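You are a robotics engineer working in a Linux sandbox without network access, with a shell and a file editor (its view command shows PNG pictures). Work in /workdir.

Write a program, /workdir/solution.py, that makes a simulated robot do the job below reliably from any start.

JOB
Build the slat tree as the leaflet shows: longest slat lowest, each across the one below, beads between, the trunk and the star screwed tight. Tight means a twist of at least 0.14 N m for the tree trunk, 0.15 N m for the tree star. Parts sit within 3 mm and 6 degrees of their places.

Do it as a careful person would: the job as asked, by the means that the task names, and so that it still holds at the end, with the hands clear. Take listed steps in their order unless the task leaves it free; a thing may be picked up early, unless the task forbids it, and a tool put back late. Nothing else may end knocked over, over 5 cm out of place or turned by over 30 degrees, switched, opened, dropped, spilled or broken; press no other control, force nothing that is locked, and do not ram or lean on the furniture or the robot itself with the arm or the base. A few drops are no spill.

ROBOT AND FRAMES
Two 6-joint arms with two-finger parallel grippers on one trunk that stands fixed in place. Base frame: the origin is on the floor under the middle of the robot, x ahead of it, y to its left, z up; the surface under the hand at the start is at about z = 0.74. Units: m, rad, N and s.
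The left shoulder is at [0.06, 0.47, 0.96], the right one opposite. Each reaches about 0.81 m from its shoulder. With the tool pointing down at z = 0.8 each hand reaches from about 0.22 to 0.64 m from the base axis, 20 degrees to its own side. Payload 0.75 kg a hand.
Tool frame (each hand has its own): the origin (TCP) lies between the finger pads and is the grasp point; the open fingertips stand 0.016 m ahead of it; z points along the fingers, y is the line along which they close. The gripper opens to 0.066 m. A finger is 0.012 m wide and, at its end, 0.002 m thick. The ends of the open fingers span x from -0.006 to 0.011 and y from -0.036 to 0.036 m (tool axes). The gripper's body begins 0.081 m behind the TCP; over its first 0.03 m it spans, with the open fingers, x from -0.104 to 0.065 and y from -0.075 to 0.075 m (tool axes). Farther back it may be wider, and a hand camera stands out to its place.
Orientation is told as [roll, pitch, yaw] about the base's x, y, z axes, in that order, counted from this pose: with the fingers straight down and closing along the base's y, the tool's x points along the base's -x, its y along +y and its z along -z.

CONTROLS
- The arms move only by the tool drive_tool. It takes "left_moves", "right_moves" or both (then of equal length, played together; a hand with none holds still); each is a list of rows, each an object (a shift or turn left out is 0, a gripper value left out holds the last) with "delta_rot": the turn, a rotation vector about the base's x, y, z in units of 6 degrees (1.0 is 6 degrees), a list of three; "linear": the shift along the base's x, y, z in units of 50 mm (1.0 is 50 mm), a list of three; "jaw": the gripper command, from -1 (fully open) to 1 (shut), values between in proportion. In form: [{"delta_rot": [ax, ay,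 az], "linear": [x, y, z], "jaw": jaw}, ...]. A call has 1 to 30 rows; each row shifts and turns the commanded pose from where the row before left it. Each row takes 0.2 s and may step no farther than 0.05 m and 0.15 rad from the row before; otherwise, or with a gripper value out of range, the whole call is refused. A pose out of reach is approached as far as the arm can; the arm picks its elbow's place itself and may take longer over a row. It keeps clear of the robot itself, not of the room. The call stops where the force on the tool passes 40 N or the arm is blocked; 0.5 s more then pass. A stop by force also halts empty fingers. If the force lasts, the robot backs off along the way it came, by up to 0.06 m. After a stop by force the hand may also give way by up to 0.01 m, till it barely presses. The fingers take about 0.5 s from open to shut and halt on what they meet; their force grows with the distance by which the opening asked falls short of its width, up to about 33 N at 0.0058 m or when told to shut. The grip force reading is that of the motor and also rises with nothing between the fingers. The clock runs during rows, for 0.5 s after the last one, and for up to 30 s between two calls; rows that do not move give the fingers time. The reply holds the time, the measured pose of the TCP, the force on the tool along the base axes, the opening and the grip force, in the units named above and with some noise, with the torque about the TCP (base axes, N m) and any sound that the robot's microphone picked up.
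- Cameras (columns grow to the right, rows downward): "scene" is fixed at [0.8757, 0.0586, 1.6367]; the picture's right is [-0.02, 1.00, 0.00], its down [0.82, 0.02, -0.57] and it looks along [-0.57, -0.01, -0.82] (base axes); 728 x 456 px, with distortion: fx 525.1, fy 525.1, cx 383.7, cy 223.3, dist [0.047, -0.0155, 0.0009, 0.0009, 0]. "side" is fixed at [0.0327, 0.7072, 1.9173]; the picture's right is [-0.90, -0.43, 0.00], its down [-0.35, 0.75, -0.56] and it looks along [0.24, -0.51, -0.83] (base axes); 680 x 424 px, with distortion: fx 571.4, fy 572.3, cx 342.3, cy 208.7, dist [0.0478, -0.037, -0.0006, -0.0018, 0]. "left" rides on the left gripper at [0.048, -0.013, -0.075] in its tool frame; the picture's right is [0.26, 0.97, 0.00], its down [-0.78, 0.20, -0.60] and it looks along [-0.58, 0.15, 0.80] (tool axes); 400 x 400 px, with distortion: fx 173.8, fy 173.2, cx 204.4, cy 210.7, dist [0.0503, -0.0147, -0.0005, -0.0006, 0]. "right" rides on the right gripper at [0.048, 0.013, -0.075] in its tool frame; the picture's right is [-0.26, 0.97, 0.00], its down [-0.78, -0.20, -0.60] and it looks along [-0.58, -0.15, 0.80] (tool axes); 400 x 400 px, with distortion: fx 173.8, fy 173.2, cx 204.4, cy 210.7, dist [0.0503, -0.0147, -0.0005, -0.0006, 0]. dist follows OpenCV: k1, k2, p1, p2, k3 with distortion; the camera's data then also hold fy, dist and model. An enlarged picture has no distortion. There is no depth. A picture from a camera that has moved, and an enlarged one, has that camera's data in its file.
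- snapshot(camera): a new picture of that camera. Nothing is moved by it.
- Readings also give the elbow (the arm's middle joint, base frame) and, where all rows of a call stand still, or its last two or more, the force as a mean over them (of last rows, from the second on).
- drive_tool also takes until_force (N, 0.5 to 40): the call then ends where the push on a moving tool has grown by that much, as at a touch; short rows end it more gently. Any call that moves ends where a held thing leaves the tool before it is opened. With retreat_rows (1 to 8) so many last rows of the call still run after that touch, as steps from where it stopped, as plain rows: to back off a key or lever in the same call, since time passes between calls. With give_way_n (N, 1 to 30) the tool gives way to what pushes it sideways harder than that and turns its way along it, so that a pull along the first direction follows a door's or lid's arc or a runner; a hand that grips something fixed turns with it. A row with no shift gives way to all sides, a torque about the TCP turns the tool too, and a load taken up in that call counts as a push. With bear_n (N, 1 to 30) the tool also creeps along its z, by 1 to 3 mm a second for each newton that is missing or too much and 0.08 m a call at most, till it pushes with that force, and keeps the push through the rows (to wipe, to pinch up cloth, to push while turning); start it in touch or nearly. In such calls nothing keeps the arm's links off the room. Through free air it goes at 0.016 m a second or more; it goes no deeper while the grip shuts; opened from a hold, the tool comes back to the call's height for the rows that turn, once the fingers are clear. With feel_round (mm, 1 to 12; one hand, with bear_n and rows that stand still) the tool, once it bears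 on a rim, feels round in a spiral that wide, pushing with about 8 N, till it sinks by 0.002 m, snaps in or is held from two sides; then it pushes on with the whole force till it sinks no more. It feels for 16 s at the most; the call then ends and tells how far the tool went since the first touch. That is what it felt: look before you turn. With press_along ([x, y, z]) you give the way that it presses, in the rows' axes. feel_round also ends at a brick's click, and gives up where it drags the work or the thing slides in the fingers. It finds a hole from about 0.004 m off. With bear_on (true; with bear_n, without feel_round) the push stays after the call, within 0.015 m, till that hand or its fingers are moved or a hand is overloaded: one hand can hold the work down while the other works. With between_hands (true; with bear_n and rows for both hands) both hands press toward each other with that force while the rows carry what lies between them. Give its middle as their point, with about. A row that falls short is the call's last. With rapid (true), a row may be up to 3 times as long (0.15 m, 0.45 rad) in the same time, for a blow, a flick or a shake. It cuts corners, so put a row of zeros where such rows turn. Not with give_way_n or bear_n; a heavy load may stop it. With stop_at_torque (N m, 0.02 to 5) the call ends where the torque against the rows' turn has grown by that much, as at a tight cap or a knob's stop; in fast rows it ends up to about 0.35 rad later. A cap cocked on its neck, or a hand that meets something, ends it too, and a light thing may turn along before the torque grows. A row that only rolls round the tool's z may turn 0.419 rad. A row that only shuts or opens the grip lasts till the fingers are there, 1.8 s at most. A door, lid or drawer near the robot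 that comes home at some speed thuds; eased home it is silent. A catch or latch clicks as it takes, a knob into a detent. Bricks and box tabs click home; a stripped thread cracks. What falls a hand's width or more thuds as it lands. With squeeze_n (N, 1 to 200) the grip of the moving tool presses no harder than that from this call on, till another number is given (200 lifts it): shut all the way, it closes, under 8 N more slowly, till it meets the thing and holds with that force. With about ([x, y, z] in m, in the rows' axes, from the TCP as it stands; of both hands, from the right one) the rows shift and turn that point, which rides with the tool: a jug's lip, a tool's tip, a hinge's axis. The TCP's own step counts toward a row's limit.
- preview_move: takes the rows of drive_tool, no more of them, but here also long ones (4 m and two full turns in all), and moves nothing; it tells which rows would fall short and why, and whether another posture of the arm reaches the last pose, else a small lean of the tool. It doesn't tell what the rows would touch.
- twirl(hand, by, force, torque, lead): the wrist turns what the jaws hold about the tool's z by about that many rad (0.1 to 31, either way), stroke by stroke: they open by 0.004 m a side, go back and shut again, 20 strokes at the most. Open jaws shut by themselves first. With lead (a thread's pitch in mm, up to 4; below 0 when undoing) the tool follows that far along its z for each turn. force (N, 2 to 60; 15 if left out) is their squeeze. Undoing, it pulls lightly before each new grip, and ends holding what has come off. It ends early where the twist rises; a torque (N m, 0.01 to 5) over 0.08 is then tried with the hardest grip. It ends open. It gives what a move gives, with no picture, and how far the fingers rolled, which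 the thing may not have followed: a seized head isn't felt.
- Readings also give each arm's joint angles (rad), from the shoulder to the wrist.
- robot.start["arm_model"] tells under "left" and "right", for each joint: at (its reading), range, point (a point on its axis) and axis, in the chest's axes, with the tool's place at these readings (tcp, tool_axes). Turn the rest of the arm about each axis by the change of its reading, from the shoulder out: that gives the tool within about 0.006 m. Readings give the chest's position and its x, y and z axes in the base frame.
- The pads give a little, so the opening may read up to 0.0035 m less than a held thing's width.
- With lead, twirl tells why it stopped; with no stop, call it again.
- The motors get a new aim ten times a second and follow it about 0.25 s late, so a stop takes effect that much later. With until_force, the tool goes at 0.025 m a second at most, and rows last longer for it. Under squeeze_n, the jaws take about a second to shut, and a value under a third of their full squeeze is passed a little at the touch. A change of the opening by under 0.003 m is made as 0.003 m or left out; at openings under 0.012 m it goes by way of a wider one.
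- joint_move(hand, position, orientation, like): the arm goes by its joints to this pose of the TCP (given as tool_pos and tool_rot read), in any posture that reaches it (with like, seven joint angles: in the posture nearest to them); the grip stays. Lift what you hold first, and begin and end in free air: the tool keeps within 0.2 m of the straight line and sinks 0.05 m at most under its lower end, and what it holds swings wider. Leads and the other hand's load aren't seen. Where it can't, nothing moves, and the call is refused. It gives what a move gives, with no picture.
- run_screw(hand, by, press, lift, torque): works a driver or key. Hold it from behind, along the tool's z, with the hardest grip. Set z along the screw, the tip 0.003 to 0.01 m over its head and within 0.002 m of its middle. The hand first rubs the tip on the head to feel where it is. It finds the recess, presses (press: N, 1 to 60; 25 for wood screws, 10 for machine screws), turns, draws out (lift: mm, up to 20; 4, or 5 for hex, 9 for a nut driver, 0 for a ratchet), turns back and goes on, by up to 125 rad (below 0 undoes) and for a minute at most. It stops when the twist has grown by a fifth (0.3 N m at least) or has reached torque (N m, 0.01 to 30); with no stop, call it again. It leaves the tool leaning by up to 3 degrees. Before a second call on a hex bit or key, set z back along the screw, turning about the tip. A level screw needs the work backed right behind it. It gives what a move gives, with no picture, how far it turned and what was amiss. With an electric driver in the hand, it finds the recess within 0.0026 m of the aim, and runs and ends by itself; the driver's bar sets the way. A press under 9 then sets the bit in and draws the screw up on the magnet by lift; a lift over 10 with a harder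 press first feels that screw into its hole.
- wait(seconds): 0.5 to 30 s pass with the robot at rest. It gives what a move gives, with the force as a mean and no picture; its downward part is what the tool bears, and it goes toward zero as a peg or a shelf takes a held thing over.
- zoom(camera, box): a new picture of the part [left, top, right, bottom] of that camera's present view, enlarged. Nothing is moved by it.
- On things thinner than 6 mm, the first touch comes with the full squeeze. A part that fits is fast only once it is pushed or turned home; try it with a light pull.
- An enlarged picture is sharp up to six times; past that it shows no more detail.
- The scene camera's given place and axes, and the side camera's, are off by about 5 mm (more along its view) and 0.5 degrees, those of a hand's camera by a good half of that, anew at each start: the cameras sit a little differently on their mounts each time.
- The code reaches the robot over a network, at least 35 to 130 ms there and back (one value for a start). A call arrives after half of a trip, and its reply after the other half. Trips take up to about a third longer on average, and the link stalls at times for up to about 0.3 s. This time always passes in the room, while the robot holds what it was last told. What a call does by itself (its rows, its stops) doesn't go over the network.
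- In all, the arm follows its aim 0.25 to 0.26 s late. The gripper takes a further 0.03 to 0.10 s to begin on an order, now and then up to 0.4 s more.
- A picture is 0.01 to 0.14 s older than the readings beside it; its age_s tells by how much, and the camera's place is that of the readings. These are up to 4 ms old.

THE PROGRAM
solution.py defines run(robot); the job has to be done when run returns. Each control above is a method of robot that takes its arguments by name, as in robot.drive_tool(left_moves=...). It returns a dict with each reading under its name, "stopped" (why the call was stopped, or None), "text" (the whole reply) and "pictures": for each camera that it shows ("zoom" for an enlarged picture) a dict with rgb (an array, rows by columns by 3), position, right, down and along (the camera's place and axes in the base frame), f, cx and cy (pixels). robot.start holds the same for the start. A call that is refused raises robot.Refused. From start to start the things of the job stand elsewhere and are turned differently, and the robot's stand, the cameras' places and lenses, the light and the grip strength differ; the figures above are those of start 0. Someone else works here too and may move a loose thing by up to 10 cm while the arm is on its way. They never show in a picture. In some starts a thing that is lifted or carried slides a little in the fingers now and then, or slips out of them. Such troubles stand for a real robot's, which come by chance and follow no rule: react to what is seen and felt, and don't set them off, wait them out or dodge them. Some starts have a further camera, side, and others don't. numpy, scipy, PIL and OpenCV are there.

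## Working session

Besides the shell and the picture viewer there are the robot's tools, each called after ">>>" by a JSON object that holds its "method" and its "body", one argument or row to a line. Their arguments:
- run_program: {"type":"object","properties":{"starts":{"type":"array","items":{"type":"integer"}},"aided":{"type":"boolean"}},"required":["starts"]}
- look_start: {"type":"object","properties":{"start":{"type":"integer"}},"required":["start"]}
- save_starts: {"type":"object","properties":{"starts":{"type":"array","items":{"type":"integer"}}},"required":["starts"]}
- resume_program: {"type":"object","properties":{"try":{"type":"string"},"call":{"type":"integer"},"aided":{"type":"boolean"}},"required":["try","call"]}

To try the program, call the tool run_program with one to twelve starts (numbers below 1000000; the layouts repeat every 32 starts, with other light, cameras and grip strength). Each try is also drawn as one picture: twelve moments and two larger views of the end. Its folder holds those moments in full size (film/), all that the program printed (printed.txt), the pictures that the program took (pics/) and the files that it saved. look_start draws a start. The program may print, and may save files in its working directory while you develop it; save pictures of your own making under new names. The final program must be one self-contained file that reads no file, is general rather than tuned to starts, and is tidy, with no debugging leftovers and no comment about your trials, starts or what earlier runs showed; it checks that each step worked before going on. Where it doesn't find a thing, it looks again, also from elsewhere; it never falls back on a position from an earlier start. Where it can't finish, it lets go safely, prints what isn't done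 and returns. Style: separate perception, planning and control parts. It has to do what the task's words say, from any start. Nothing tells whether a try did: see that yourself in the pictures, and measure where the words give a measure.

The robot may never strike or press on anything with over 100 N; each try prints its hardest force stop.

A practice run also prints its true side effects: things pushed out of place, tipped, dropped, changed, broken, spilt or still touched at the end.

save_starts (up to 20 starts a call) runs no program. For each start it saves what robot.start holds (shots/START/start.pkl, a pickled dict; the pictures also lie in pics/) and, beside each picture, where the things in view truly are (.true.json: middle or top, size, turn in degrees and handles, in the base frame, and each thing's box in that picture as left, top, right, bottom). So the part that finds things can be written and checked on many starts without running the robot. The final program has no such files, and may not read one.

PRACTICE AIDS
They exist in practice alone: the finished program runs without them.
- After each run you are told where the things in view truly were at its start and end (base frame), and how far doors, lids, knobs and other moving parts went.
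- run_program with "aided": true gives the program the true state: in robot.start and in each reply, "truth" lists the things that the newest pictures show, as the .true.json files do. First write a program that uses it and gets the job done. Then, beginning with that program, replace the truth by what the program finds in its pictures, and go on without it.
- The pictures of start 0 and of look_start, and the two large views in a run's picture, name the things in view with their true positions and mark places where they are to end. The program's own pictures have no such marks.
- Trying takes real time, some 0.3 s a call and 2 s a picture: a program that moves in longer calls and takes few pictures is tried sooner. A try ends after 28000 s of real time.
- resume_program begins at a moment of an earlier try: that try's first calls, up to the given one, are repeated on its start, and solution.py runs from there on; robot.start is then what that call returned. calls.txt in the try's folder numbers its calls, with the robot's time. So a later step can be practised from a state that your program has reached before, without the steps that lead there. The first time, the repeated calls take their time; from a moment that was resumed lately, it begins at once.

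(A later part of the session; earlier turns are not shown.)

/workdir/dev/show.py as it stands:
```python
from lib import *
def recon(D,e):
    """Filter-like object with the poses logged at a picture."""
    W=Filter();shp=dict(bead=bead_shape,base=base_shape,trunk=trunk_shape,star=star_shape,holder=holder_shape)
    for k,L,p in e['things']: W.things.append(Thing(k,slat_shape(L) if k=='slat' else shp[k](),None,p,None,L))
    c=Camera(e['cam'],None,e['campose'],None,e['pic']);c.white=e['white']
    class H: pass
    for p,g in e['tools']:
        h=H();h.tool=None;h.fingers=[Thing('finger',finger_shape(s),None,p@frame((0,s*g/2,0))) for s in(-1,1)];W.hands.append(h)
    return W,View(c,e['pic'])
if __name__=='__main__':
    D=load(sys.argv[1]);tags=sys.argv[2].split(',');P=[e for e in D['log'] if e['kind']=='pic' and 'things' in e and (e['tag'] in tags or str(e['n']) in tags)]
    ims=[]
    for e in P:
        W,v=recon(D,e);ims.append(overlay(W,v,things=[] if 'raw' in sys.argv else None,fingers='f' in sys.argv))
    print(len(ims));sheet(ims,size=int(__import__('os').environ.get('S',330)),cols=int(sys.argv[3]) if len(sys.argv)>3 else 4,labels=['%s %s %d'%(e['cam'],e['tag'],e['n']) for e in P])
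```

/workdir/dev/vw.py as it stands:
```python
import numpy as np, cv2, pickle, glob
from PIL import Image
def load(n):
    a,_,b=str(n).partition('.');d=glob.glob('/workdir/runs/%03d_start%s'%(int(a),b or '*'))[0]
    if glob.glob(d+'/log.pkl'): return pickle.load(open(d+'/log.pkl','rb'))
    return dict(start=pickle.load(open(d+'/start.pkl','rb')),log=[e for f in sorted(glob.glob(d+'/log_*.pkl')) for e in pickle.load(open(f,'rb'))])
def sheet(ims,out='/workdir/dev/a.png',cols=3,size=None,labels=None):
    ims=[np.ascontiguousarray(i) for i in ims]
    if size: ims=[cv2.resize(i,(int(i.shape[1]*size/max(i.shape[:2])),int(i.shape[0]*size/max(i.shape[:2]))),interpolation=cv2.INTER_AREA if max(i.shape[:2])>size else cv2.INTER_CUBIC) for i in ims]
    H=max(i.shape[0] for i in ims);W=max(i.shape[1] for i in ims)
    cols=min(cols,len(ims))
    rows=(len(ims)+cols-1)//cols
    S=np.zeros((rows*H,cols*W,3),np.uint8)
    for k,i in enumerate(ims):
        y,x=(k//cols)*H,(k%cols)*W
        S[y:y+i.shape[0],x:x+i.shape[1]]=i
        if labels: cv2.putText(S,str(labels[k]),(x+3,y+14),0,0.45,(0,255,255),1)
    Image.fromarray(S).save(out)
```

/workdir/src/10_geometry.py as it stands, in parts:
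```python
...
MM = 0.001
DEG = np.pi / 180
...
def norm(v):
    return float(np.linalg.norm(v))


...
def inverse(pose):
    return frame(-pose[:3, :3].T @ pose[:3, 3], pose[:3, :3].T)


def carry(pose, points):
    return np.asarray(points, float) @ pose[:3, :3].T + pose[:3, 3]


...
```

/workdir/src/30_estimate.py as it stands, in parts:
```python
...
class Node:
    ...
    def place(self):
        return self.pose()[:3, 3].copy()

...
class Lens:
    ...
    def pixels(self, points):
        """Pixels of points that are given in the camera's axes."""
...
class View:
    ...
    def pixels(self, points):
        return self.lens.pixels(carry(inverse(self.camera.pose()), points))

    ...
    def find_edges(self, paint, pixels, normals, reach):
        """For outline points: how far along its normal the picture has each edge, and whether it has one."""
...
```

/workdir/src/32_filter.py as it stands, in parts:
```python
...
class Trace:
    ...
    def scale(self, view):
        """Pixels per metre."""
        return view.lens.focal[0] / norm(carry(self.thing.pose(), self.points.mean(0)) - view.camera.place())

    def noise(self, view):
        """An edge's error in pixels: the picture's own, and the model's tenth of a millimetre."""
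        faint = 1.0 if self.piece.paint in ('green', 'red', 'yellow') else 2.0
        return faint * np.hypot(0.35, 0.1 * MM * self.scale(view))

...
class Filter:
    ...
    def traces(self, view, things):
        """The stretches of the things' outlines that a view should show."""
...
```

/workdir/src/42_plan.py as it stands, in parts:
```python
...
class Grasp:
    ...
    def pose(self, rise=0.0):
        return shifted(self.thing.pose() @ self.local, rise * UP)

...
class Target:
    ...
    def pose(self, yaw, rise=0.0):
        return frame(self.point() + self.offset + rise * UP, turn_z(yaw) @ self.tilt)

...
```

```bash
cd /workdir; rm -rf runs/025_*/pics; f(){ awk -v a=$2 -v b=$3 '$1+0>=a && $1+0<=b' runs/025_start$1/trace.txt | cut -c1-170 | grep -v "press "; }; grep -n SETBACK runs/025_start57/trace.txt | head -3; f 57 325 375
```

```text
143: 198   369   SETBACK the right hand was stopped: stopped in row 12 (right hand): the held thing left the tool; the commanded pose is now the measured one
245: 337   607    SETBACK the slat is not where it was
265: 357   638    SETBACK the slat is not where it was
 329   593   . lez 0.5mm 0.2deg ba9 sl9 be9 be9 tr8 0.2s
 330   593   . ri 0.6mm 0.0deg ho9 ba9 sl9 sl9? sl9? sl9 sl9? be9 be9 be9 be9 be9 st6 tr6 0.3s
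 330   593  add_layer
 331   599   pick G(left slat165 lean43 off-38 c1.35)
 334   604    . le 2.8mm 0.4deg sl9 sl6 sl7 BE0 BE0 0.4s
 336   607    . le 0.6mm 0.1deg sl9 SL5 sl9 0.3s
 336   607      again SL5(12)
 337   607    . lez 0.0mm 0.0deg SL5 0.2s
 337   607      again SL5(20)
 337   607    . le 0.1mm 0.0deg sl9 SL5 sl9 0.3s
 337   607    SETBACK the slat is not where it was
 337   607  recover 1
 338   610   look_again
 340   620    locate_tree
 342   620     . scz 0.2mm 0.0deg ho9 ba9 sl9 sl9 sl9 sl8 sl9 be9 be9 be9 be9 st9 tr9 0.3s
 342   620    inspect_top
 348   620    . sc 0.1mm 0.0deg ho9 ba9 sl9 sl9 sl9 sl9 sl9 be9 be9 be9 be8 be9 st9 tr9 0.3s
 348   620    . si 0.2mm 0.0deg ho9 ba9 sl9 sl9 sl9 sl9 sl9 be9 be8 BE2 be8 be9 st7 tr9 sl9 0.7s
 349   620    . scz 0.1mm 0.0deg ho7 ba9 sl9 sl9 sl9 sl9 be9 be9 be9 be9 be9 st9 tr9 0.3s
 350   620    . scz 0.1mm 0.0deg ba9 sl9 sl9 sl9 sl8 sl9 be9 tr9 sl9 0.3s
 351   620    . scz 0.1mm 0.0deg ho7 ba9 sl9 sl9 sl8 be9 be9 be9 be9 be9 st9 tr9 sl9 0.3s
 352   620    . scz 0.1mm 0.0deg ho9 ba9 sl9 sl9 sl9 sl9 sl9 be9 be9 be9 sl9 0.3s
 352   620    = holder(3,4) base(3,4) slat65(3,4) slat115(3,3) slat90(3,3) slat190(3,4) slat140(3,4) bead(3,3) bead(3,4) bead(3,3) bead(3,4) bead(3,3) star(3,4) trunk(3,4
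 352   620  add_layer
 353   630   pick G(left slat165 lean43 off-38 c1.35)
 356   638    . le 1.5mm 0.2deg sl9 sl6 BE0 BE0 SL5 0.4s
 356   638      again sl6(28)
 357   638    . lez 0.0mm 0.0deg SL3 0.2s
 357   638      again SL4(-4)
 357   638    . le 0.3mm 0.0deg sl9 sl7 BE0 BE0 SL5 0.5s
 357   638    SETBACK the slat is not where it was
 357   638  recover 2
 357   638   look_again
 359   649    locate_tree
 361   649     . scz 0.1mm 0.0deg ho9 ba9 sl9 sl9 sl9 sl9 sl9 be9 be9 be9 be9 st9 tr9 0.3s
 361   649    inspect_top
 367   649    . sc 0.0mm 0.0deg ho9 ba9 sl9 sl9 sl9 sl9 sl9 be9 be9 be9 be8 be9 st9 tr9 0.3s
 367   649    . si 0.1mm 0.0deg ho9 ba9 sl9 sl9 sl9 sl9 sl9 be9 be8 BE3 be8 be9 st7 tr9 sl9 0.6s
 368   649    . scz 0.0mm 0.0deg ho7 ba9 sl9 sl9 sl9 sl9 be9 be9 be9 be9 be9 st9 tr9 0.3s
 369   649    . scz 0.1mm 0.0deg ba9 sl9 sl9 sl9 sl9 sl9 be9 tr9 sl9 0.3s
 370   649    . scz 0.0mm 0.0deg ho7 ba9 sl9 sl9 sl9 be9 be9 be9 be9 be9 st9 tr8 sl9 0.3s
 371   649    . scz 0.0mm 0.0deg ho9 ba9 sl9 sl9 sl9 sl9 sl9 be9 be9 be9 sl9 0.3s
 371   649    = holder(3,4) base(3,4) slat65(3,4) slat115(3,3) slat90(3,3) slat190(3,4) slat140(3,4) bead(3,3) bead(3,4) bead(3,3) bead(3,4) bead(3,3) star(3,4) trunk(3,4
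 371   649  add_layer
 372   660   pick G(left slat165 lean43 off-38 c1.35)
 375   667    . le 1.5mm 0.2deg sl9 sl7 BE0 BE0 sl6 0.3s
```

```bash
cd /workdir; cat dev/many.py dev/ed.py dev/ev.py; sed -n 1,297p src/30_estimate.py
```

```text
from lib import *
from show import recon
import os
ims=[];L=[]
for spec in sys.argv[2:]:
    run,_,ns=spec.partition(':');D=load(run)
    for e in D['log']:
        if e['kind']=='pic' and str(e['n']) in ns.split(','):
            if 'things' in e and not os.environ.get('RAW'):
                W,v=recon(D,e)
                for h in W.hands: h.body_balls=lambda q:np.zeros((1,4));h.arm=type('A',(),{'read':None})
                ims.append(overlay(W,v))
            else: ims.append(e['pic']['rgb'])
            L.append('%s %d %s %s'%(run,e['n'],e['cam'][:2],e['tag']))
sheet(ims,cols=int(sys.argv[1]),size=int(os.environ.get('S',350)),labels=L)
def sub(p,a,b):
    p='/workdir/src/'+p+'.py';s=open(p).read()
    assert s.count(a)==1,(p,s.count(a),a)
    open(p,'w').write(s.replace(a,b))
def between(p,a,b,new):
    p='/workdir/src/'+p+'.py';s=open(p).read();i=s.index(a);j=s.index(b,i) if b else len(s);open(p,'w').write(s[:i]+new+s[j:])
"""Moves of things on the table that no hand is near (from the truth)."""
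from lib import *
def key(t): return t['name'].split()[-1]+('%d'%round(t['size'][0]*1000) if 'slat' in t['name'] else '')
def events(run):
    D=load(run);last={};lastn={};out=[];beads=[]
    for e in D['log']:
        if e['kind']!='pic' or not e['truth']: continue
        for t in e['truth']:
            k=key(t)+str(t.get('id',''));c=np.array(t['centre'])
            if k in('leaflet','quarter'): continue
            if k=='bead':
                if c[2]<.755 and not any(norm(c-b)<.008 for b in beads):
                    if len(beads)>=5: out.append('%d bead new at %s t%d'%(e['n'],c[:2],t['tilt']))
                    beads.append(c)
                continue
            if k in last and norm(c-last[k])>.012 and abs(c[2]-last[k][2])<.003 and c[2]<.86 and not (k in('trunk',) or 'slat' in k and c[2]>.76):
                out.append('%d-%d %s %s -> %s'%(lastn[k],e['n'],k,last[k][:2],c[:2]))
            last[k]=c;lastn[k]=e['n']
    print(run,'; '.join(out))
np.set_printoptions(precision=3)
for r in sys.argv[1:]: events(r)

# ======================================================================================
# Perception, 1: frames whose poses are estimated, and pictures
# ======================================================================================


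class Node:
    """A rigid frame. Its error is a twist in its own axes, held in the filter's columns."""

    def __init__(self, columns, local, parent=None):
        self.columns, self.local, self.parent = columns, local, parent

    def pose(self):
        return self.local if self.parent is None else self.parent.pose() @ self.local

    def place(self):
        return self.pose()[:3, 3].copy()

    def twists(self, size):
        """How the frame moves with each of the filter's errors."""
        result = np.zeros((6, size)) if self.parent is None else self.parent.twists(size)
        if self.columns is not None:
            result[:, self.columns] = adjoint(self.pose())
        return result

    def pivot(self):
        """The frame, in its own axes, in which it is apt to shift and turn."""
        return np.eye(4)

    def value(self):
        return self.local

    def assign(self, value, error):
        self.local = value @ frame(error[:3], turn(error[3:]))


class ArmNode(Node):
    """The tool's true pose: the joints as read, plus their offsets and their sag under gravity."""

    SPREAD = np.r_[np.array([1.5, 2, 2.5, 3, 3, 4]) * DEG, np.array([1, 1, 0.5]) * DEG, [1 * MM] * 3]

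    def __init__(self, columns, chain):
        super().__init__(columns, np.zeros(len(self.SPREAD)))
        self.chain, self.read, self.cache = chain, None, (None, None)

    @staticmethod
    def influence(q):
        result = np.hstack([np.eye(6), np.zeros((6, 3))])
        forearm = np.cos(q[1] + q[2])
        tool = forearm * np.cos(q[4]) - np.sin(q[1] + q[2]) * np.sin(q[4]) * np.cos(q[3])
        result[1, 6] = 0.7 * np.cos(q[1]) + 0.5 * forearm + 0.1 * tool - 0.8
        result[2, 7] = forearm + 0.2 * tool - 0.9
        result[4, 8] = tool
        return result

    def true_pose(self, q):
        return shifted(self.chain.pose(q + self.influence(q) @ self.local[:9]), self.local[9:])

    def joints_for(self, pose):
        """The readings at which the tool truly has this pose."""
        q = self.chain.joints(shifted(pose, -self.local[9:]))
        return q - self.influence(q - self.local[:6]) @ self.local[:9]

    def pose(self):
        key = self.read.tobytes() + self.local.tobytes()
        if key != self.cache[0]:
            self.cache = key, self.true_pose(self.read)
        return self.cache[1]

    def twists(self, size):
        result, influence = np.zeros((6, size)), self.influence(self.read)
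        joints = self.chain.twists(self.read + influence @ self.local[:9])
        result[:, self.columns] = np.hstack([joints @ influence, np.eye(6)[:, :3]])
        return result

    def assign(self, value, error):
        self.local = value + error


class Thing(Node):
    def __init__(self, kind, shape, columns, local, parent=None, length=0.0):
        super().__init__(columns, local, parent)
        self.kind, self.shape, self.length = kind, shape, length
        self.solids = [piece for piece in shape if isinstance(piece, Solid)]
        self.credit, self.witnesses = 1, set()      # how often, and by which cameras, it was confirmed

    def mounted(self):
        return isinstance(self.parent, Thing)

    def held(self):
        return self.parent is not None and not self.mounted()

    def root(self):
        return self.parent.root() if self.mounted() else self

    def lying(self):
        return slant(self.pose()) > 45 * DEG

    def pivot(self):
        if self.held():
            return inverse(self.local) @ frame((0, 0, PAD))
        return frame(axes=self.local[:3, :3].T)

    def balls(self):
        return carry_balls(self.pose(), balls_of(self.kind, self.length))

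    def above(self, height):
        """The point on its axis at a height over its underside."""
        return carry(self.pose(), (0, 0, height))


def sample(image, pixels):
    """Bilinear samples of an image at an array of (column, row)."""
    flat = np.ascontiguousarray(pixels, np.float32).reshape(-1, 2)
    rows = -(-max(len(flat), 1) // 1000)
    padded = np.zeros((rows * 1000, 2), np.float32)
    padded[:len(flat)] = flat
    values = cv2.remap(image, padded.reshape(rows, 1000, 2), None, cv2.INTER_LINEAR, borderMode=cv2.BORDER_REPLICATE)
    return values.reshape((-1,) + image.shape[2:])[:len(flat)].reshape(pixels.shape[:-1] + image.shape[2:])


def given_pose(picture):
    left, _, right = np.linalg.svd(np.array([picture['right'], picture['down'], picture['along']], float).T)
    return frame(picture['position'], left @ right)


def white_of(rgb):
    """A camera's colour cast, from the bright and nearly grey pixels."""
    pixels = rgb[::2, ::2].reshape(-1, 3).astype(float)
    grey = pixels[(pixels.max(1) > 110) & (pixels.max(1) < 250) & (pixels.min(1) > 0.75 * pixels.max(1))]
    if len(grey) < 300:
        return np.array([1.05, 1.0, 0.92])
    white = np.median(grey, axis=0)
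    return white / white[1]


class Lens:
    def __init__(self, picture):
        self.focal = np.array([picture['f'], picture.get('fy') or picture['f']], float)
        self.centre = np.array([picture['cx'], picture['cy']], float)
        self.distortion = picture.get('dist')
        self.size = np.array(picture['rgb'].shape[1::-1])

    def pixels(self, points):
        """Pixels of points that are given in the camera's axes."""
        depth = np.maximum(points[..., 2], 1e-3)
        x, y = points[..., 0] / depth, points[..., 1] / depth
        if self.distortion is not None:
            k1, k2, p1, p2, k3 = self.distortion
            r2 = np.minimum(x * x + y * y, 3.0)
            gain = 1 + k1 * r2 + k2 * r2 ** 2 + k3 * r2 ** 3
            x, y = x * gain + 2 * p1 * x * y + p2 * (r2 + 2 * x * x), y * gain + p1 * (r2 + 2 * y * y) + 2 * p2 * x * y
        return np.clip(np.stack([x, y], -1) * self.focal + self.centre, -2e4, 2e4)

    def rays(self, pixels):
        pixels = np.asarray(pixels, float)
        rays = np.concatenate([(pixels - self.centre) / self.focal, np.ones(pixels.shape[:-1] + (1,))], -1)
        for _ in range(5):
            rays[..., :2] += (pixels - self.pixels(rays)) / self.focal
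        return rays

    def shows(self, pixels, border=0):
        return ((pixels >= border) & (pixels <= self.size - 1 - border)).all(-1)


class Camera(Node):
    def __init__(self, name, columns, local, parent, picture):
        super().__init__(columns, local, parent)
        self.name, self.given, self.lens, self.white = name, local, Lens(picture), white_of(picture['rgb'])


class View:
    """A picture, with maps that are about 1 where it has a paint's colour and 0 where it is grey."""

    TINTS = ('green', 'red', 'yellow', 'wood')

    def __init__(self, camera, picture):
        self.camera, self.lens = camera, Lens(picture)
        self.rgb = (picture['rgb'] / camera.white).astype(np.float32)
        clipped = np.clip((picture['rgb'].min(-1, keepdims=True) - 225.0) / 25, 0, 1).astype(np.float32)
        self.rgb += clipped * (self.rgb[..., 1:2] - self.rgb)
        self.smooth = cv2.GaussianBlur(self.rgb, (0, 0), 0.7)
        red, green, blue = np.moveaxis(np.log(self.smooth + 6), -1, 0)
        a, b = red - green, green - blue
        yellow = np.minimum(np.minimum((b - a) / 0.33, b / 0.6), (a + 0.08) / 0.2)
        self.maps = {'green': np.minimum(-a / 0.28, (b + 0.08) / 0.3), 'red': (a - np.abs(b)) / 0.6, 'yellow': yellow,
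                     'wood': np.minimum(np.minimum(a / 0.22, b / 0.27), np.minimum(1.5 - 5 * (b - a), 1.0 - 10 * (a - b))),
                     'stone': np.minimum(1.3 - 6 * np.hypot(a, b), (green - 3.3) / 0.8)}
        self.maps['brown'] = np.minimum(np.minimum(a / 0.35, b / 0.25), 2 - 3.5 * (a - b))
        self.maps = {paint: np.clip(values, 0, 1) for paint, values in self.maps.items()}

    def pixels(self, points):
        return self.lens.pixels(carry(inverse(self.camera.pose()), points))

    def slopes(self, points):
        """Pixels per metre, as an array of points by 2 by 3."""
        steps = self.pixels(points[:, None] + 1e-5 * np.vstack([np.eye(3), np.zeros(3)]))
        return ((steps[:, :3] - steps[:, 3:]) / 1e-5).transpose(0, 2, 1)

    def on_level(self, pixels, z):
        """Where the rays through pixels meet a height; far away for those that never do."""
        pose = self.camera.pose()
        rays = self.lens.rays(pixels) @ pose[:3, :3].T
        return pose[:3, 3] + rays * ((z - pose[2, 3]) / np.minimum(rays[..., 2], -1e-3))[..., None]

    def paint(self, name, pixels):
        return sample(self.maps[name], pixels)

    def find_edges(self, paint, pixels, normals, reach):
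        """For outline points: how far along its normal the picture has each edge, and whether it has one."""
        steps = np.arange(-np.ceil(reach.max()) - 3, np.ceil(reach.max()) + 3.1, 0.5)
        lines = pixels[:, None] + normals[:, None] * steps[None, :, None]
        rows, inner = np.arange(len(pixels)), np.arange(6, len(steps) - 7)
        nearness = np.where(np.abs(steps[inner]) <= reach[:, None], np.exp(-(steps[inner] / reach[:, None]) ** 2), 0)
        if paint in self.TINTS:
            painted = self.paint(paint, lines)
            painted = painted > np.clip(0.55 * painted.max(1, keepdims=True), 0.22, 0.5)      # glare pales a paint
            score = nearness * (painted[:, inner] & ~painted[:, inner + 1] & ~painted[:, inner + 4])
            best = inner[score.argmax(1)]
            colours = sample(self.rgb, lines[rows[:, None], best[:, None] + np.arange(-6, 7)])
            # Only the hue that the ground lacks is measured, so shadows beside the edge have no say.
            ground = colours[:, 10:].mean(1) + 1
            hue = colours[:, :4].mean(1) + 1
            hue -= ground * ((hue * ground).sum(1) / (ground ** 2).sum(1))[:, None]
            tint = np.einsum('nsc,nc->ns', colours, hue / (np.linalg.norm(hue, axis=1)[:, None] + 1e-6))
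            peak = tint[:, :7].argmax(1)
            inside, outside = tint[rows, peak], tint[:, 10:].mean(1)
            cover = np.clip((tint - outside[:, None]) / np.maximum(inside - outside, 1)[:, None], 0, 1)
            cover[np.arange(13) < peak[:, None]] = 1
            offset = steps[best - 6] + 0.5 * (cover.sum(1) - 0.5)
            found = (score.max(1) > 0) & (inside - outside > 4)
        else:
            colours = sample(self.smooth, lines)
            change = colours[:, 2:] - colours[:, :-2]
            level = colours[:, 1:-1].mean(-1) + 25
            strength = (change.mean(-1) if paint == 'hole' else np.linalg.norm(change, axis=-1) / 1.7) / level
            here, before, after = strength[:, inner - 1], strength[:, inner - 2], strength[:, inner]
            good = (here >= before) & (here > after) & (here > (0.012 if paint == 'stone' else 0.03))
            if paint in self.maps:
                good &= self.paint(paint, lines[:, inner - 4]) > 0.5
            score = nearness * good * np.sqrt(np.maximum(here, 0))
            k = score.argmax(1)
            here, before, after = here[rows, k], before[rows, k], after[rows, k]
            offset = steps[inner[k]] + 0.25 * (after - before) / np.maximum(2 * here - before - after, 1e-9)
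            found = score.max(1) > 0
        return offset, found & self.lens.shows(pixels + normals * offset[:, None], 3)


def outline(view, thing, piece):
    """Points on a piece's outline (in the thing's axes) and their normals in the picture, away from the paint."""
    nothing = np.zeros((0, 3)), np.zeros((0, 2))
    to_camera = inverse(view.camera.pose()) @ thing.pose()
    points, seen = piece.points, carry(to_camera, piece.points)
    if seen[:, 2].max() < 0.02 or (isinstance(piece, Rim) and piece.radius * view.lens.focal[0] < 3 * seen[0, 2]):
        return nothing
    if seen[:, 2].min() < 0.015:
        front = seen[:, 2] >= 0.015
        a, b = np.meshgrid(np.flatnonzero(front), np.flatnonzero(~front))
        share = ((seen[a, 2] - 0.015) / (seen[a, 2] - seen[b, 2]))[..., None]
        points = np.vstack([points[front], (points[a] * (1 - share) + points[b] * share).reshape(-1, 3)])
        seen = carry(to_camera, points)
    flat = seen[:, :2] / seen[:, 2:] * view.lens.focal + view.lens.centre
    if (flat.max(0) < 0).any() or (flat.min(0) > view.lens.size).any():
        return nothing
    a = cv2.convexHull(flat.astype(np.float32), returnPoints=False)[:, 0]
    b = np.roll(a, -1)
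    sides = flat[b] - flat[a]
    lengths = np.linalg.norm(sides, axis=1) + 1e-9
    ends = np.r_[0, np.cumsum(lengths)]
    along = np.arange(1.0, ends[-1], max(2.0, ends[-1] / 3000))
    k = np.searchsorted(ends, along) - 1
    share = (along - ends[k]) / lengths[k]
    share = (share * seen[a[k], 2] / (share * seen[a[k], 2] + (1 - share) * seen[b[k], 2]))[:, None]
    samples = points[a[k]] * (1 - share) + points[b[k]] * share
    normals = np.c_[sides[k, 1], -sides[k, 0]] / lengths[k, None]
    normals *= np.sign(((flat[a[k]] - flat[a].mean(0)) * normals).sum(1))[:, None]
    keep = view.lens.shows(view.lens.pixels(carry(to_camera, samples)), 4)
    return samples[keep], normals[keep] * (-1 if isinstance(piece, Mouth) and piece.paint != 'hole' else 1)


def ray_spans(eye, points, pose, solid, margin):
    """Where the rays from the eye (0) through the points (1) enter and leave a slightly grown solid."""
    back = inverse(pose)
    start = carry(back, eye)
    rates = (carry(back, points) - start) @ solid.planes[:, :3].T
    room = margin - (solid.planes[:, :3] @ start + solid.planes[:, 3])
    crossing = room / np.where(np.abs(rates) < 1e-12, 1e-12, rates)
    return np.where(rates < 0, crossing, -np.inf).max(1), np.where(rates >= 0, crossing, np.inf).min(1)


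def ray_gaps(eye, points, middles):
    """For each ray and each of some places: how near it passes, and where along it."""
    rays, towards = points - eye, middles - eye
    along = np.maximum(rays @ towards.T / (rays ** 2).sum(1)[:, None], 0)
    squares = (towards ** 2).sum(1) - along ** 2 * (rays ** 2).sum(1)[:, None]
    return np.sqrt(np.maximum(squares, 0)), along
```

```bash
cd /workdir/dev; S=500 python many.py 3 25.57:334,336,337,356,357,375
```

```text
(no output)
```

View /workdir/dev/a.png

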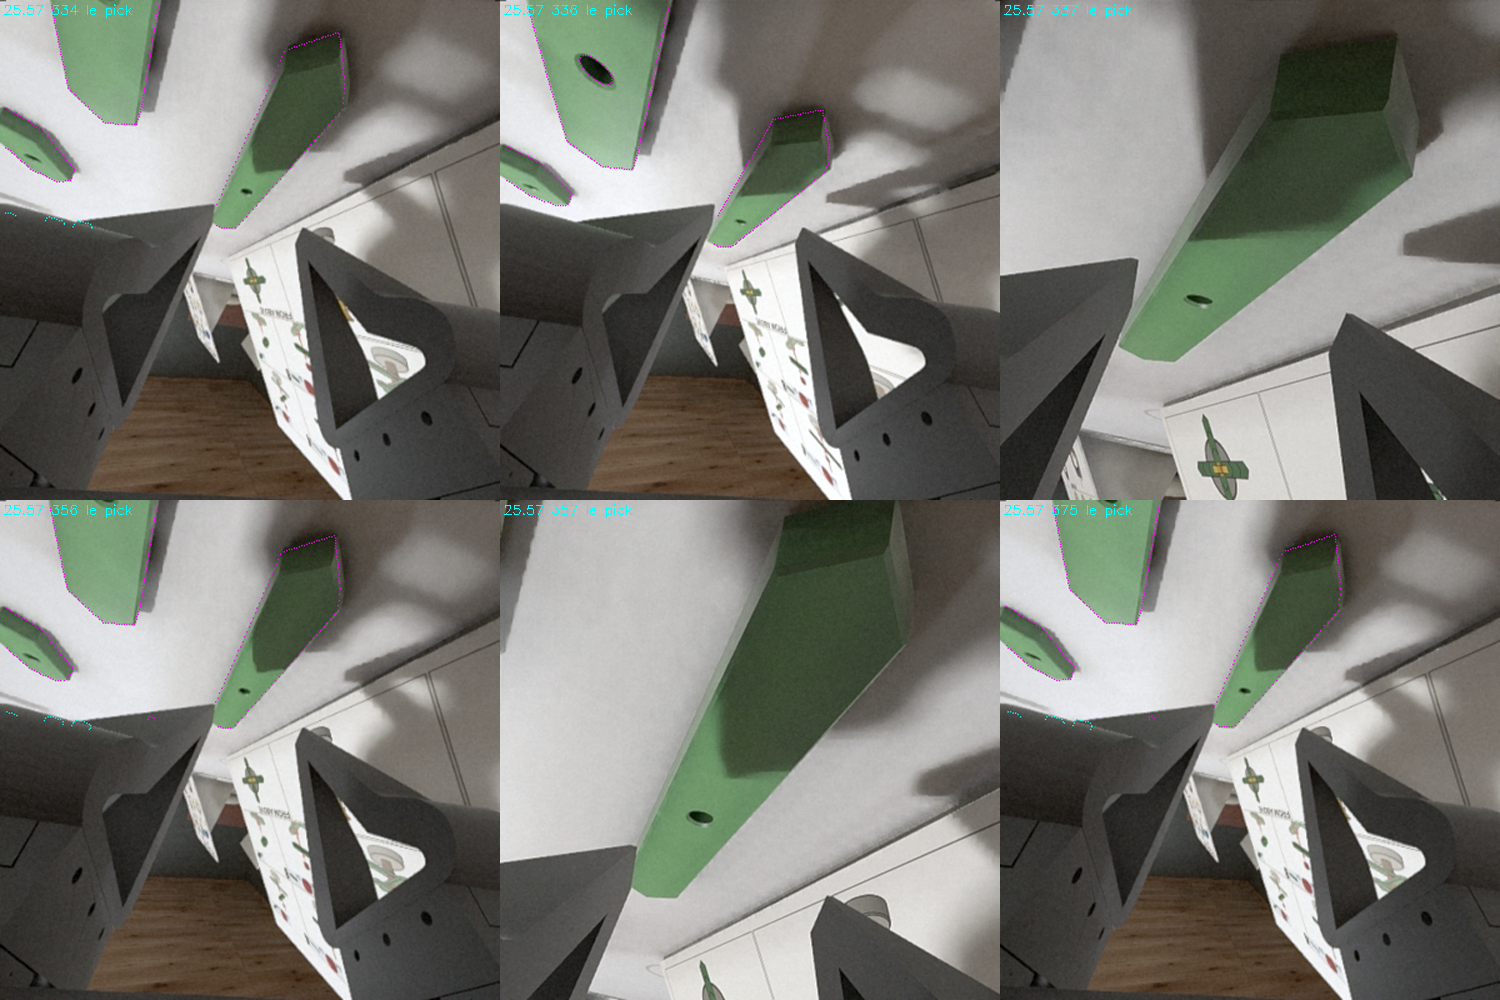

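```bash
cd /workdir; cat src/20_shapes.py; cat dev/show.py dev/lib.py
```

```text
# ======================================================================================
# Shapes. A part's origin is the middle of its underside, with z along its hole.
# ======================================================================================

TABLE_Z = 0.74
BASE_RADIUS, BASE_HEIGHT, STUD_TOP = 47 * MM, 24.3 * MM, 36.4 * MM
COLLAR_RADIUS, COLLAR_HEIGHT, ROD_RADIUS, TRUNK_HEIGHT = 13 * MM, 34 * MM, 3 * MM, 186 * MM
SLAT_LENGTHS = [190 * MM, 165 * MM, 140 * MM, 115 * MM, 90 * MM, 65 * MM]
SLAT_WIDTH, SLAT_HEIGHT, HOLE_RADIUS = 23.6 * MM, 10.8 * MM, 3.5 * MM
BEAD_RADIUS, BEAD_HEIGHT = 10.3 * MM, 14.8 * MM
STAR_HEIGHT, STAR_RADIUS, STAR_THICKNESS = 67 * MM, 28 * MM, 11.3 * MM
TRUNK_SEAT, STAR_SEAT = 5 * MM, 8 * MM      # floors of the holder's two pockets
POCKET_OFFSET = 40 * MM
FINGERTIP = 16 * MM                         # ahead of the TCP
PAD = 10 * MM                               # the middle of the pinch, ahead of the TCP
FULL_GAP = 66 * MM


class Solid:
    """A convex piece of a thing. Its outline is looked for in pictures unless paint is None."""

    def __init__(self, points, paint, coarse=None, waist=(0, -np.inf, np.inf)):
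        """The waist is an axis and two bounds on it, beyond which lie the ends of a long thing."""
        self.points, self.paint, self.waist = np.asarray(points, float), paint, waist
        self.coarse = self.points if coarse is None else coarse
        self.planes = np.unique(ConvexHull(self.coarse).equations.round(6), axis=0)
        self.middle = (self.coarse.min(0) + self.coarse.max(0)) / 2
        self.radius = np.linalg.norm(self.coarse - self.middle, axis=1).max()
        self.girth = np.ptp(self.coarse, axis=0).min()

    def stretches(self, points, eye, pixel):
        """Masks that split outline points, each with whether it is a landmark."""
        axis, low, high = self.waist
        below, above = points[:, axis] < low, points[:, axis] > high
        return [(~below & ~above, False), (below, True), (above, True)]


class Rim:
    """A circular edge within a thing's outline, seen only from the side that it faces."""

    def __init__(self, radius, z, paint, facing=1):
        self.points, self.paint, self.facing = rings([(radius, z)], 48), paint, facing
        self.middle, self.radius, self.girth = np.array([0, 0, z]), radius, 2 * radius

    def faces(self, eye, pixel):
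        return self.facing * (eye - self.middle)[2] > 0.4 * norm(eye - self.middle) and self.radius > 5 * pixel

    def stretches(self, points, eye, pixel):
        return [(np.full(len(points), self.faces(eye, pixel)), False)]


class Mouth(Rim):
    """One end of a hole: dark within (paint 'hole'), or bounding the paint where one sees right through."""

    def __init__(self, z, other_z, paint):
        super().__init__(HOLE_RADIUS, z, paint, np.sign(z - other_z))
        self.other_z = other_z

    def stretches(self, points, eye, pixel):
        share = (self.other_z - eye[2]) / (self.middle[2] - eye[2] + 1e-9)
        room = self.radius - np.linalg.norm(eye[:2] + share * (points - eye)[:, :2], axis=1)
        return [((room < 0) & self.faces(eye, pixel) if self.paint == 'hole' else room > max(4 * pixel, 0.3 * MM), True)]


def rings(profile, count):
    a = np.arange(count) * 2 * np.pi / count
    return np.concatenate([np.c_[r * np.cos(a), r * np.sin(a), np.full(count, z)] for r, z in profile])


def lathe(profile_mm, paint, waist_mm=(-np.inf, np.inf)):
    profile = np.array(profile_mm) * MM
    return Solid(rings(profile, 48), paint, rings(profile, 12), (2, *np.multiply(waist_mm, MM)))


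def box(low_mm, high_mm, paint=None):
    ends = np.array([low_mm, high_mm]) * MM
    return Solid([[x, y, z] for x in ends[:, 0] for y in ends[:, 1] for z in ends[:, 2]], paint)


def hole(height, paint):
    ends = 0.7 * MM, height - 0.7 * MM
    return [Mouth(z, other_z, look) for z, other_z in (ends, ends[::-1]) for look in ('hole', paint)]


def slat_shape(length):
    layers = []
    for z, inset in ((0, 0.6 * MM), (0.6 * MM, 0), (SLAT_HEIGHT - 0.6 * MM, 0), (SLAT_HEIGHT, 0.6 * MM)):
        end, side = length / 2 - 0.3 * MM - 1.41 * inset, SLAT_WIDTH / 2 - inset
        neck = end - 0.92 * side
        layers.append([(x, y, z) for x, y in ((end, 0), (neck, side), (-neck, side), (-end, 0), (-neck, -side), (neck, -side))])
    return [Solid(np.concatenate(layers), 'green', waist=(0, 10 * MM - length / 2, length / 2 - 10 * MM))] + hole(SLAT_HEIGHT, 'green')


def bead_shape():
    return [lathe([(8.6, 0), (10, 2.2), (10.3, 4.2), (10.3, 10.6), (10, 12.6), (8.6, 14.8)], 'red')] + hole(BEAD_HEIGHT, 'red')


def base_shape():
    return [lathe([(47, 0), (45, 22), (43.1, 24.3)], 'stone'), Rim(43.1 * MM, BASE_HEIGHT, 'stone'),
            lathe([(3.85, 24.3), (3.85, 35.4), (2.85, 36.4)], 'yellow')]


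def trunk_shape():
    return [lathe([(12, 0), (12.9, 1), (12.9, 33), (12, 34)], 'brown', (35, np.inf)),
            lathe([(2.8, 34), (2.8, 185), (1.9, 186)], 'yellow', (0, 184.5))]


def star_shape():
    middle = np.array([0, STAR_HEIGHT - STAR_RADIUS])
    pieces = [lathe([(11, 0), (11, 11), (8.5, 18), (5, 25)], 'yellow')]
    for k in range(5):
        corners = [middle + r * np.array([np.sin(a), np.cos(a)]) for r, a in
                   ((0, 0), (0.48 * STAR_RADIUS, (72 * k - 36) * DEG), (STAR_RADIUS, 72 * k * DEG),
                    (0.48 * STAR_RADIUS, (72 * k + 36) * DEG))]
        pieces.append(Solid([[x, s * STAR_THICKNESS / 2, z] for x, z in corners for s in (-1, 1)], 'yellow'))
    return pieces


def holder_shape():
    return [box((-74.9, -30, 0), (74.9, 30, 15.3), 'wood')]


def finger_shape(side):
    """A finger in tool axes, with its pad on the plane y = 0, from sections (half width, y, y, z)."""
    sections = [(7, 0, 2, 16), (12, 0, 9, -10), (19, 5, 17, -38), (29, 7, 27, -52), (27, 7, 27, -81)]
    corners = MM * np.array([[(s * x, side * y, z) for s in (-1, 1) for y in (inner, outer)] for x, inner, outer, z in sections])
    return [Solid(corners[:3].reshape(-1, 3), None), Solid(corners[2:].reshape(-1, 3), None)]


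DECK = box((-300, -700, 778), (181, 700, 841))    # the robot's own platform, in the base frame

# Balls (x, y, z, radius) in tool axes: the finger rail, the wrist, the bracket and the camera.
PALM_BALLS = MM * np.array(
    [(x, y, -96, 17) for x in (-15, 15) for y in (-60, -36, -12, 12, 36, 60)]
    + [(0, 0, z, 32) for z in (-125, -150, -175, -200)]
    + [(-45, 0, -125, 20), (-80, -10, -110, 25), (-80, 10, -110, 25), (53, -13, -80, 13), (53, 13, -80, 13)], float)

# Balls that fill a finger, from its tip on, with its pad on the plane y = 0.
FINGER_BALLS = MM * np.array([(side * x, y, z, radius) for x, y, z, radius in (
    (4, 1, 13, 3), (5, 2, 5, 4), (7, 4, -7, 5), (9, 7, -21, 7), (11, 11, -37, 9), (17, 17, -55, 13), (17, 17, -72, 13))
    for side in (-1, 1)], float)


def balls_of(kind, length):
    """Balls that roughly fill a part, the one at its middle first."""
    if kind == 'slat':
        ends = length / 2 / MM - 11
        return MM * np.array([(x, 0, 5, 12) for x in np.r_[0, np.linspace(-ends, ends, 8)]])
    if kind == 'holder':
        return MM * np.array([(x, 0, 0, 33) for x in (0, -55, -28, 28, 55)], float)
    if kind == 'base':
        return np.c_[np.vstack([(0, 0, 12 * MM), rings([(33 * MM, 12 * MM)], 10)]), np.full(11, 16 * MM)]
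    return MM * np.array({'bead': [(0, 0, 7, 11)], 'star': [(0, 0, 39, 28), (0, 0, 7, 12)],
                          'trunk': [(0, 0, z, 15 if z < 34 else 7) for z in (90, 10, 24, 45, 60, 75, 105, 120, 150, 180)]}[kind], float)


def carry_balls(pose, balls):
    return np.c_[carry(pose, balls[:, :3]), balls[:, 3]]
from lib import *
def recon(D,e):
    """Filter-like object with the poses logged at a picture."""
    W=Filter();shp=dict(bead=bead_shape,base=base_shape,trunk=trunk_shape,star=star_shape,holder=holder_shape)
    for k,L,p in e['things']: W.things.append(Thing(k,slat_shape(L) if k=='slat' else shp[k](),None,p,None,L))
    c=Camera(e['cam'],None,e['campose'],None,e['pic']);c.white=e['white']
    class H: pass
    for p,g in e['tools']:
        h=H();h.tool=None;h.fingers=[Thing('finger',finger_shape(s),None,p@frame((0,s*g/2,0))) for s in(-1,1)];W.hands.append(h)
    return W,View(c,e['pic'])
if __name__=='__main__':
    D=load(sys.argv[1]);tags=sys.argv[2].split(',');P=[e for e in D['log'] if e['kind']=='pic' and 'things' in e and (e['tag'] in tags or str(e['n']) in tags)]
    ims=[]
    for e in P:
        W,v=recon(D,e);ims.append(overlay(W,v,things=[] if 'raw' in sys.argv else None,fingers='f' in sys.argv))
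    print(len(ims));sheet(ims,size=int(__import__('os').environ.get('S',330)),cols=int(sys.argv[3]) if len(sys.argv)>3 else 4,labels=['%s %s %d'%(e['cam'],e['tag'],e['n']) for e in P])
import glob,pickle,sys,numpy as np,cv2
from vw import load,sheet
for _f in sorted(glob.glob('/workdir/src/[1-6]*.py')): exec(compile(open(_f).read(),_f,'exec'))
np.set_printoptions(precision=2,suppress=True,linewidth=200)
def overlay(W,view,things=None,scale=1,fingers=False,gamma=0.75):
    im=(255*np.clip(view.rgb/255,0,1)**gamma).astype(np.uint8)
    if scale!=1: im=cv2.resize(im,None,fx=scale,fy=scale,interpolation=cv2.INTER_CUBIC)
    im=np.ascontiguousarray(im)
    def dot(p,c): cv2.circle(im,tuple(int(v) for v in np.round((p+.5)*scale-.5)),1 if scale>1 or view.lens.focal[0]>400 else 0,c,-1)
    for t in W.traces(view,W.things if things is None else things):
        for p in view.pixels(carry(t.thing.pose(),t.points)): dot(p,(255,0,255) if t.piece.paint!='red' else (0,255,255))
    if fingers:
        for h in W.hands:
            for f in h.fingers:
                for s in f.solids:
                    for p in view.pixels(carry(f.pose(),outline(view,f,s)[0])): dot(p,(255,255,0))
    return im
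def from_truth(W,truth,flat=0.4,yaw=0.4):
    for t in truth:
        n=t['name'];z=TABLE_Z;L=0
        if n=='tree slat': L=t['size'][0];k,sh='slat',slat_shape(L)
        elif n=='barrel bead': k,sh='bead',bead_shape()
        elif n=='cast stone base': k,sh='base',base_shape()
        elif n=='tree trunk': k,sh,z='trunk',trunk_shape(),TABLE_Z+TRUNK_SEAT
        elif n=='tree star': k,sh,z='star',star_shape(),TABLE_Z+STAR_SEAT
        elif n=='trunk holder': k,sh='holder',holder_shape()
        else: continue
        W.enter(Thing(k,sh,W.allot(spread(flat,yaw,0.05,0.03)),frame(t['centre'][:2]+[z],turn_z(t['yaw']*DEG)),None,L))
```

```bash
cd /workdir/dev; cat > gr.py <<'E'
"""Edge quality of slats against the angle at which the bounding face is seen."""
from lib import *
from show import recon
rows=[]
for run in sys.argv[1:]:
    D=load(run);k=0
    for e in D['log']:
        if e['kind']!='pic' or 'things' not in e: continue
        k+=1
        if k%3: continue
        W,v=recon(D,e)
        for h in W.hands: h.body_balls=lambda q:np.zeros((1,4));h.arm=type('A',(),{'read':None})
        for t in W.traces(v,[t for t in W.things if t.kind=='slat']):
            if not isinstance(t.piece,Solid): continue
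            eye=carry(inverse(t.thing.pose()),v.camera.place());P=t.piece.planes
            big=(np.abs(P[:,2])<0.01)|(np.abs(P[:,2])>0.99);P=P[big]
            d=t.points@P[:,:3].T+P[:,3];h=eye@P[:,:3].T+P[:,3]
            s=h/np.linalg.norm(eye-t.points,axis=1)[:,None]
            s=np.where((d>-0.9*MM)&(h>0),s,9);j=s.argmin(1);g=s.min(1)
            px=v.pixels(carry(t.thing.pose(),t.points))
            off,found=v.find_edges('green',px,t.normals,np.full(len(px),8.))
            good=found&(np.abs(off)<1.2+1.2*t.noise(v))
            for a in zip(g,np.abs(P[j,2])>.5,good,found,off/t.scale(v)/MM): rows.append((*a,e['cam'] in('left','right'),t.scale(v)/1000))
R=np.array(rows,float)
for top in (0,1):
  for hand in (0,1):
    print('top' if top else 'side','hand' if hand else 'fixed')
    for a,b in zip([0,2,4,6,8,10,12,15,18,22,27,35,50],[2,4,6,8,10,12,15,18,22,27,35,50,90]):
        m=(R[:,1]==top)&(R[:,5]==hand)&(R[:,0]>np.sin(a*DEG))&(R[:,0]<=np.sin(b*DEG))
        if m.sum()>20: print('  %2d-%2d n%6d good %.2f found %.2f med %.2f mean %.2f mm'%(a,b,m.sum(),R[m,2].mean(),R[m,3].mean(),np.median(R[m&(R[:,3]>0),4]),np.mean(R[m&(R[:,3]>0),4])))
E
time python gr.py 25.57 25.46 25.50 25.53 25.58
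```

```text
side fixed
   0- 2 n   294 good 0.78 found 0.89 med 0.05 mean 0.02 mm
   2- 4 n   359 good 0.92 found 0.93 med -0.07 mean -0.05 mm
   4- 6 n   618 good 0.79 found 0.80 med -0.36 mean -0.31 mm
   6- 8 n   131 good 0.95 found 0.99 med -0.11 mean -0.10 mm
   8-10 n   294 good 0.87 found 0.98 med -0.49 mean -0.49 mm
  10-12 n   729 good 0.77 found 0.91 med -0.40 mean -0.42 mm
  12-15 n  1863 good 0.78 found 0.88 med -0.37 mean -0.44 mm
  15-18 n  1673 good 0.74 found 0.80 med -0.11 mean -0.26 mm
  18-22 n  1174 good 0.75 found 0.79 med -0.04 mean -0.27 mm
  22-27 n  1004 good 0.82 found 0.92 med 0.05 mean 0.01 mm
  27-35 n  1920 good 0.65 found 0.82 med 0.16 mean 0.38 mm
  35-50 n  2934 good 0.78 found 0.88 med 0.06 mean 0.13 mm
  50-90 n    33 good 0.76 found 1.00 med 0.16 mean 0.37 mm
side hand
   0- 2 n  2765 good 0.89 found 0.97 med -0.08 mean -0.17 mm
   2- 4 n  1631 good 0.88 found 0.95 med -0.37 mean -0.54 mm
   4- 6 n  1925 good 0.87 found 0.99 med -0.58 mean -0.63 mm
   6- 8 n  1747 good 0.87 found 0.99 med -0.67 mean -0.79 mm
   8-10 n   715 good 0.67 found 0.96 med -0.95 mean -1.23 mm
  10-12 n   411 good 0.78 found 0.98 med -1.09 mean -1.30 mm
  12-15 n  1046 good 0.65 found 0.95 med -0.86 mean -1.20 mm
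  15-18 n  1432 good 0.74 found 0.94 med -0.42 mean -0.93 mm
  18-22 n  1829 good 0.82 found 0.94 med -0.17 mean -0.81 mm
  22-27 n  2541 good 0.81 found 0.89 med -0.43 mean -0.82 mm
  27-35 n  2410 good 0.88 found 0.95 med -0.24 mean -0.65 mm
  35-50 n  3217 good 0.91 found 0.96 med -0.18 mean -0.43 mm
  50-90 n  2935 good 0.85 found 0.95 med -0.00 mean -0.05 mm
top fixed
  27-35 n    47 good 0.79 found 1.00 med -0.17 mean 0.03 mm
  35-50 n  9068 good 0.81 found 0.86 med -0.06 mean -0.08 mm
  50-90 n  4308 good 0.89 found 0.93 med -0.12 mean -0.16 mm
top hand
   0- 2 n    67 good 0.99 found 1.00 med 0.12 mean -0.01 mm
   2- 4 n    54 good 0.81 found 1.00 med -0.09 mean -0.50 mm
   6- 8 n   184 good 0.80 found 0.91 med 0.09 mean -0.67 mm
   8-10 n   785 good 0.51 found 0.68 med -0.01 mean -0.18 mm
  10-12 n   783 good 0.60 found 0.69 med 0.01 mean -0.53 mm
  12-15 n  1327 good 0.88 found 0.92 med 0.01 mean -0.18 mm
  15-18 n   869 good 0.96 found 0.99 med -0.03 mean -0.11 mm
  18-22 n  1917 good 0.92 found 0.96 med -0.10 mean -0.13 mm
  22-27 n  1831 good 0.96 found 0.99 med -0.13 mean -0.19 mm
  27-35 n  2855 good 0.96 found 0.98 med -0.14 mean -0.32 mm
  35-50 n  3962 good 0.93 found 0.96 med -0.17 mean -0.40 mm
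  50-90 n 16793 good 0.94 found 0.98 med -0.05 mean -0.17 mm
real	0m22.548s
user	0m21.285s
sys	0m1.023s
```

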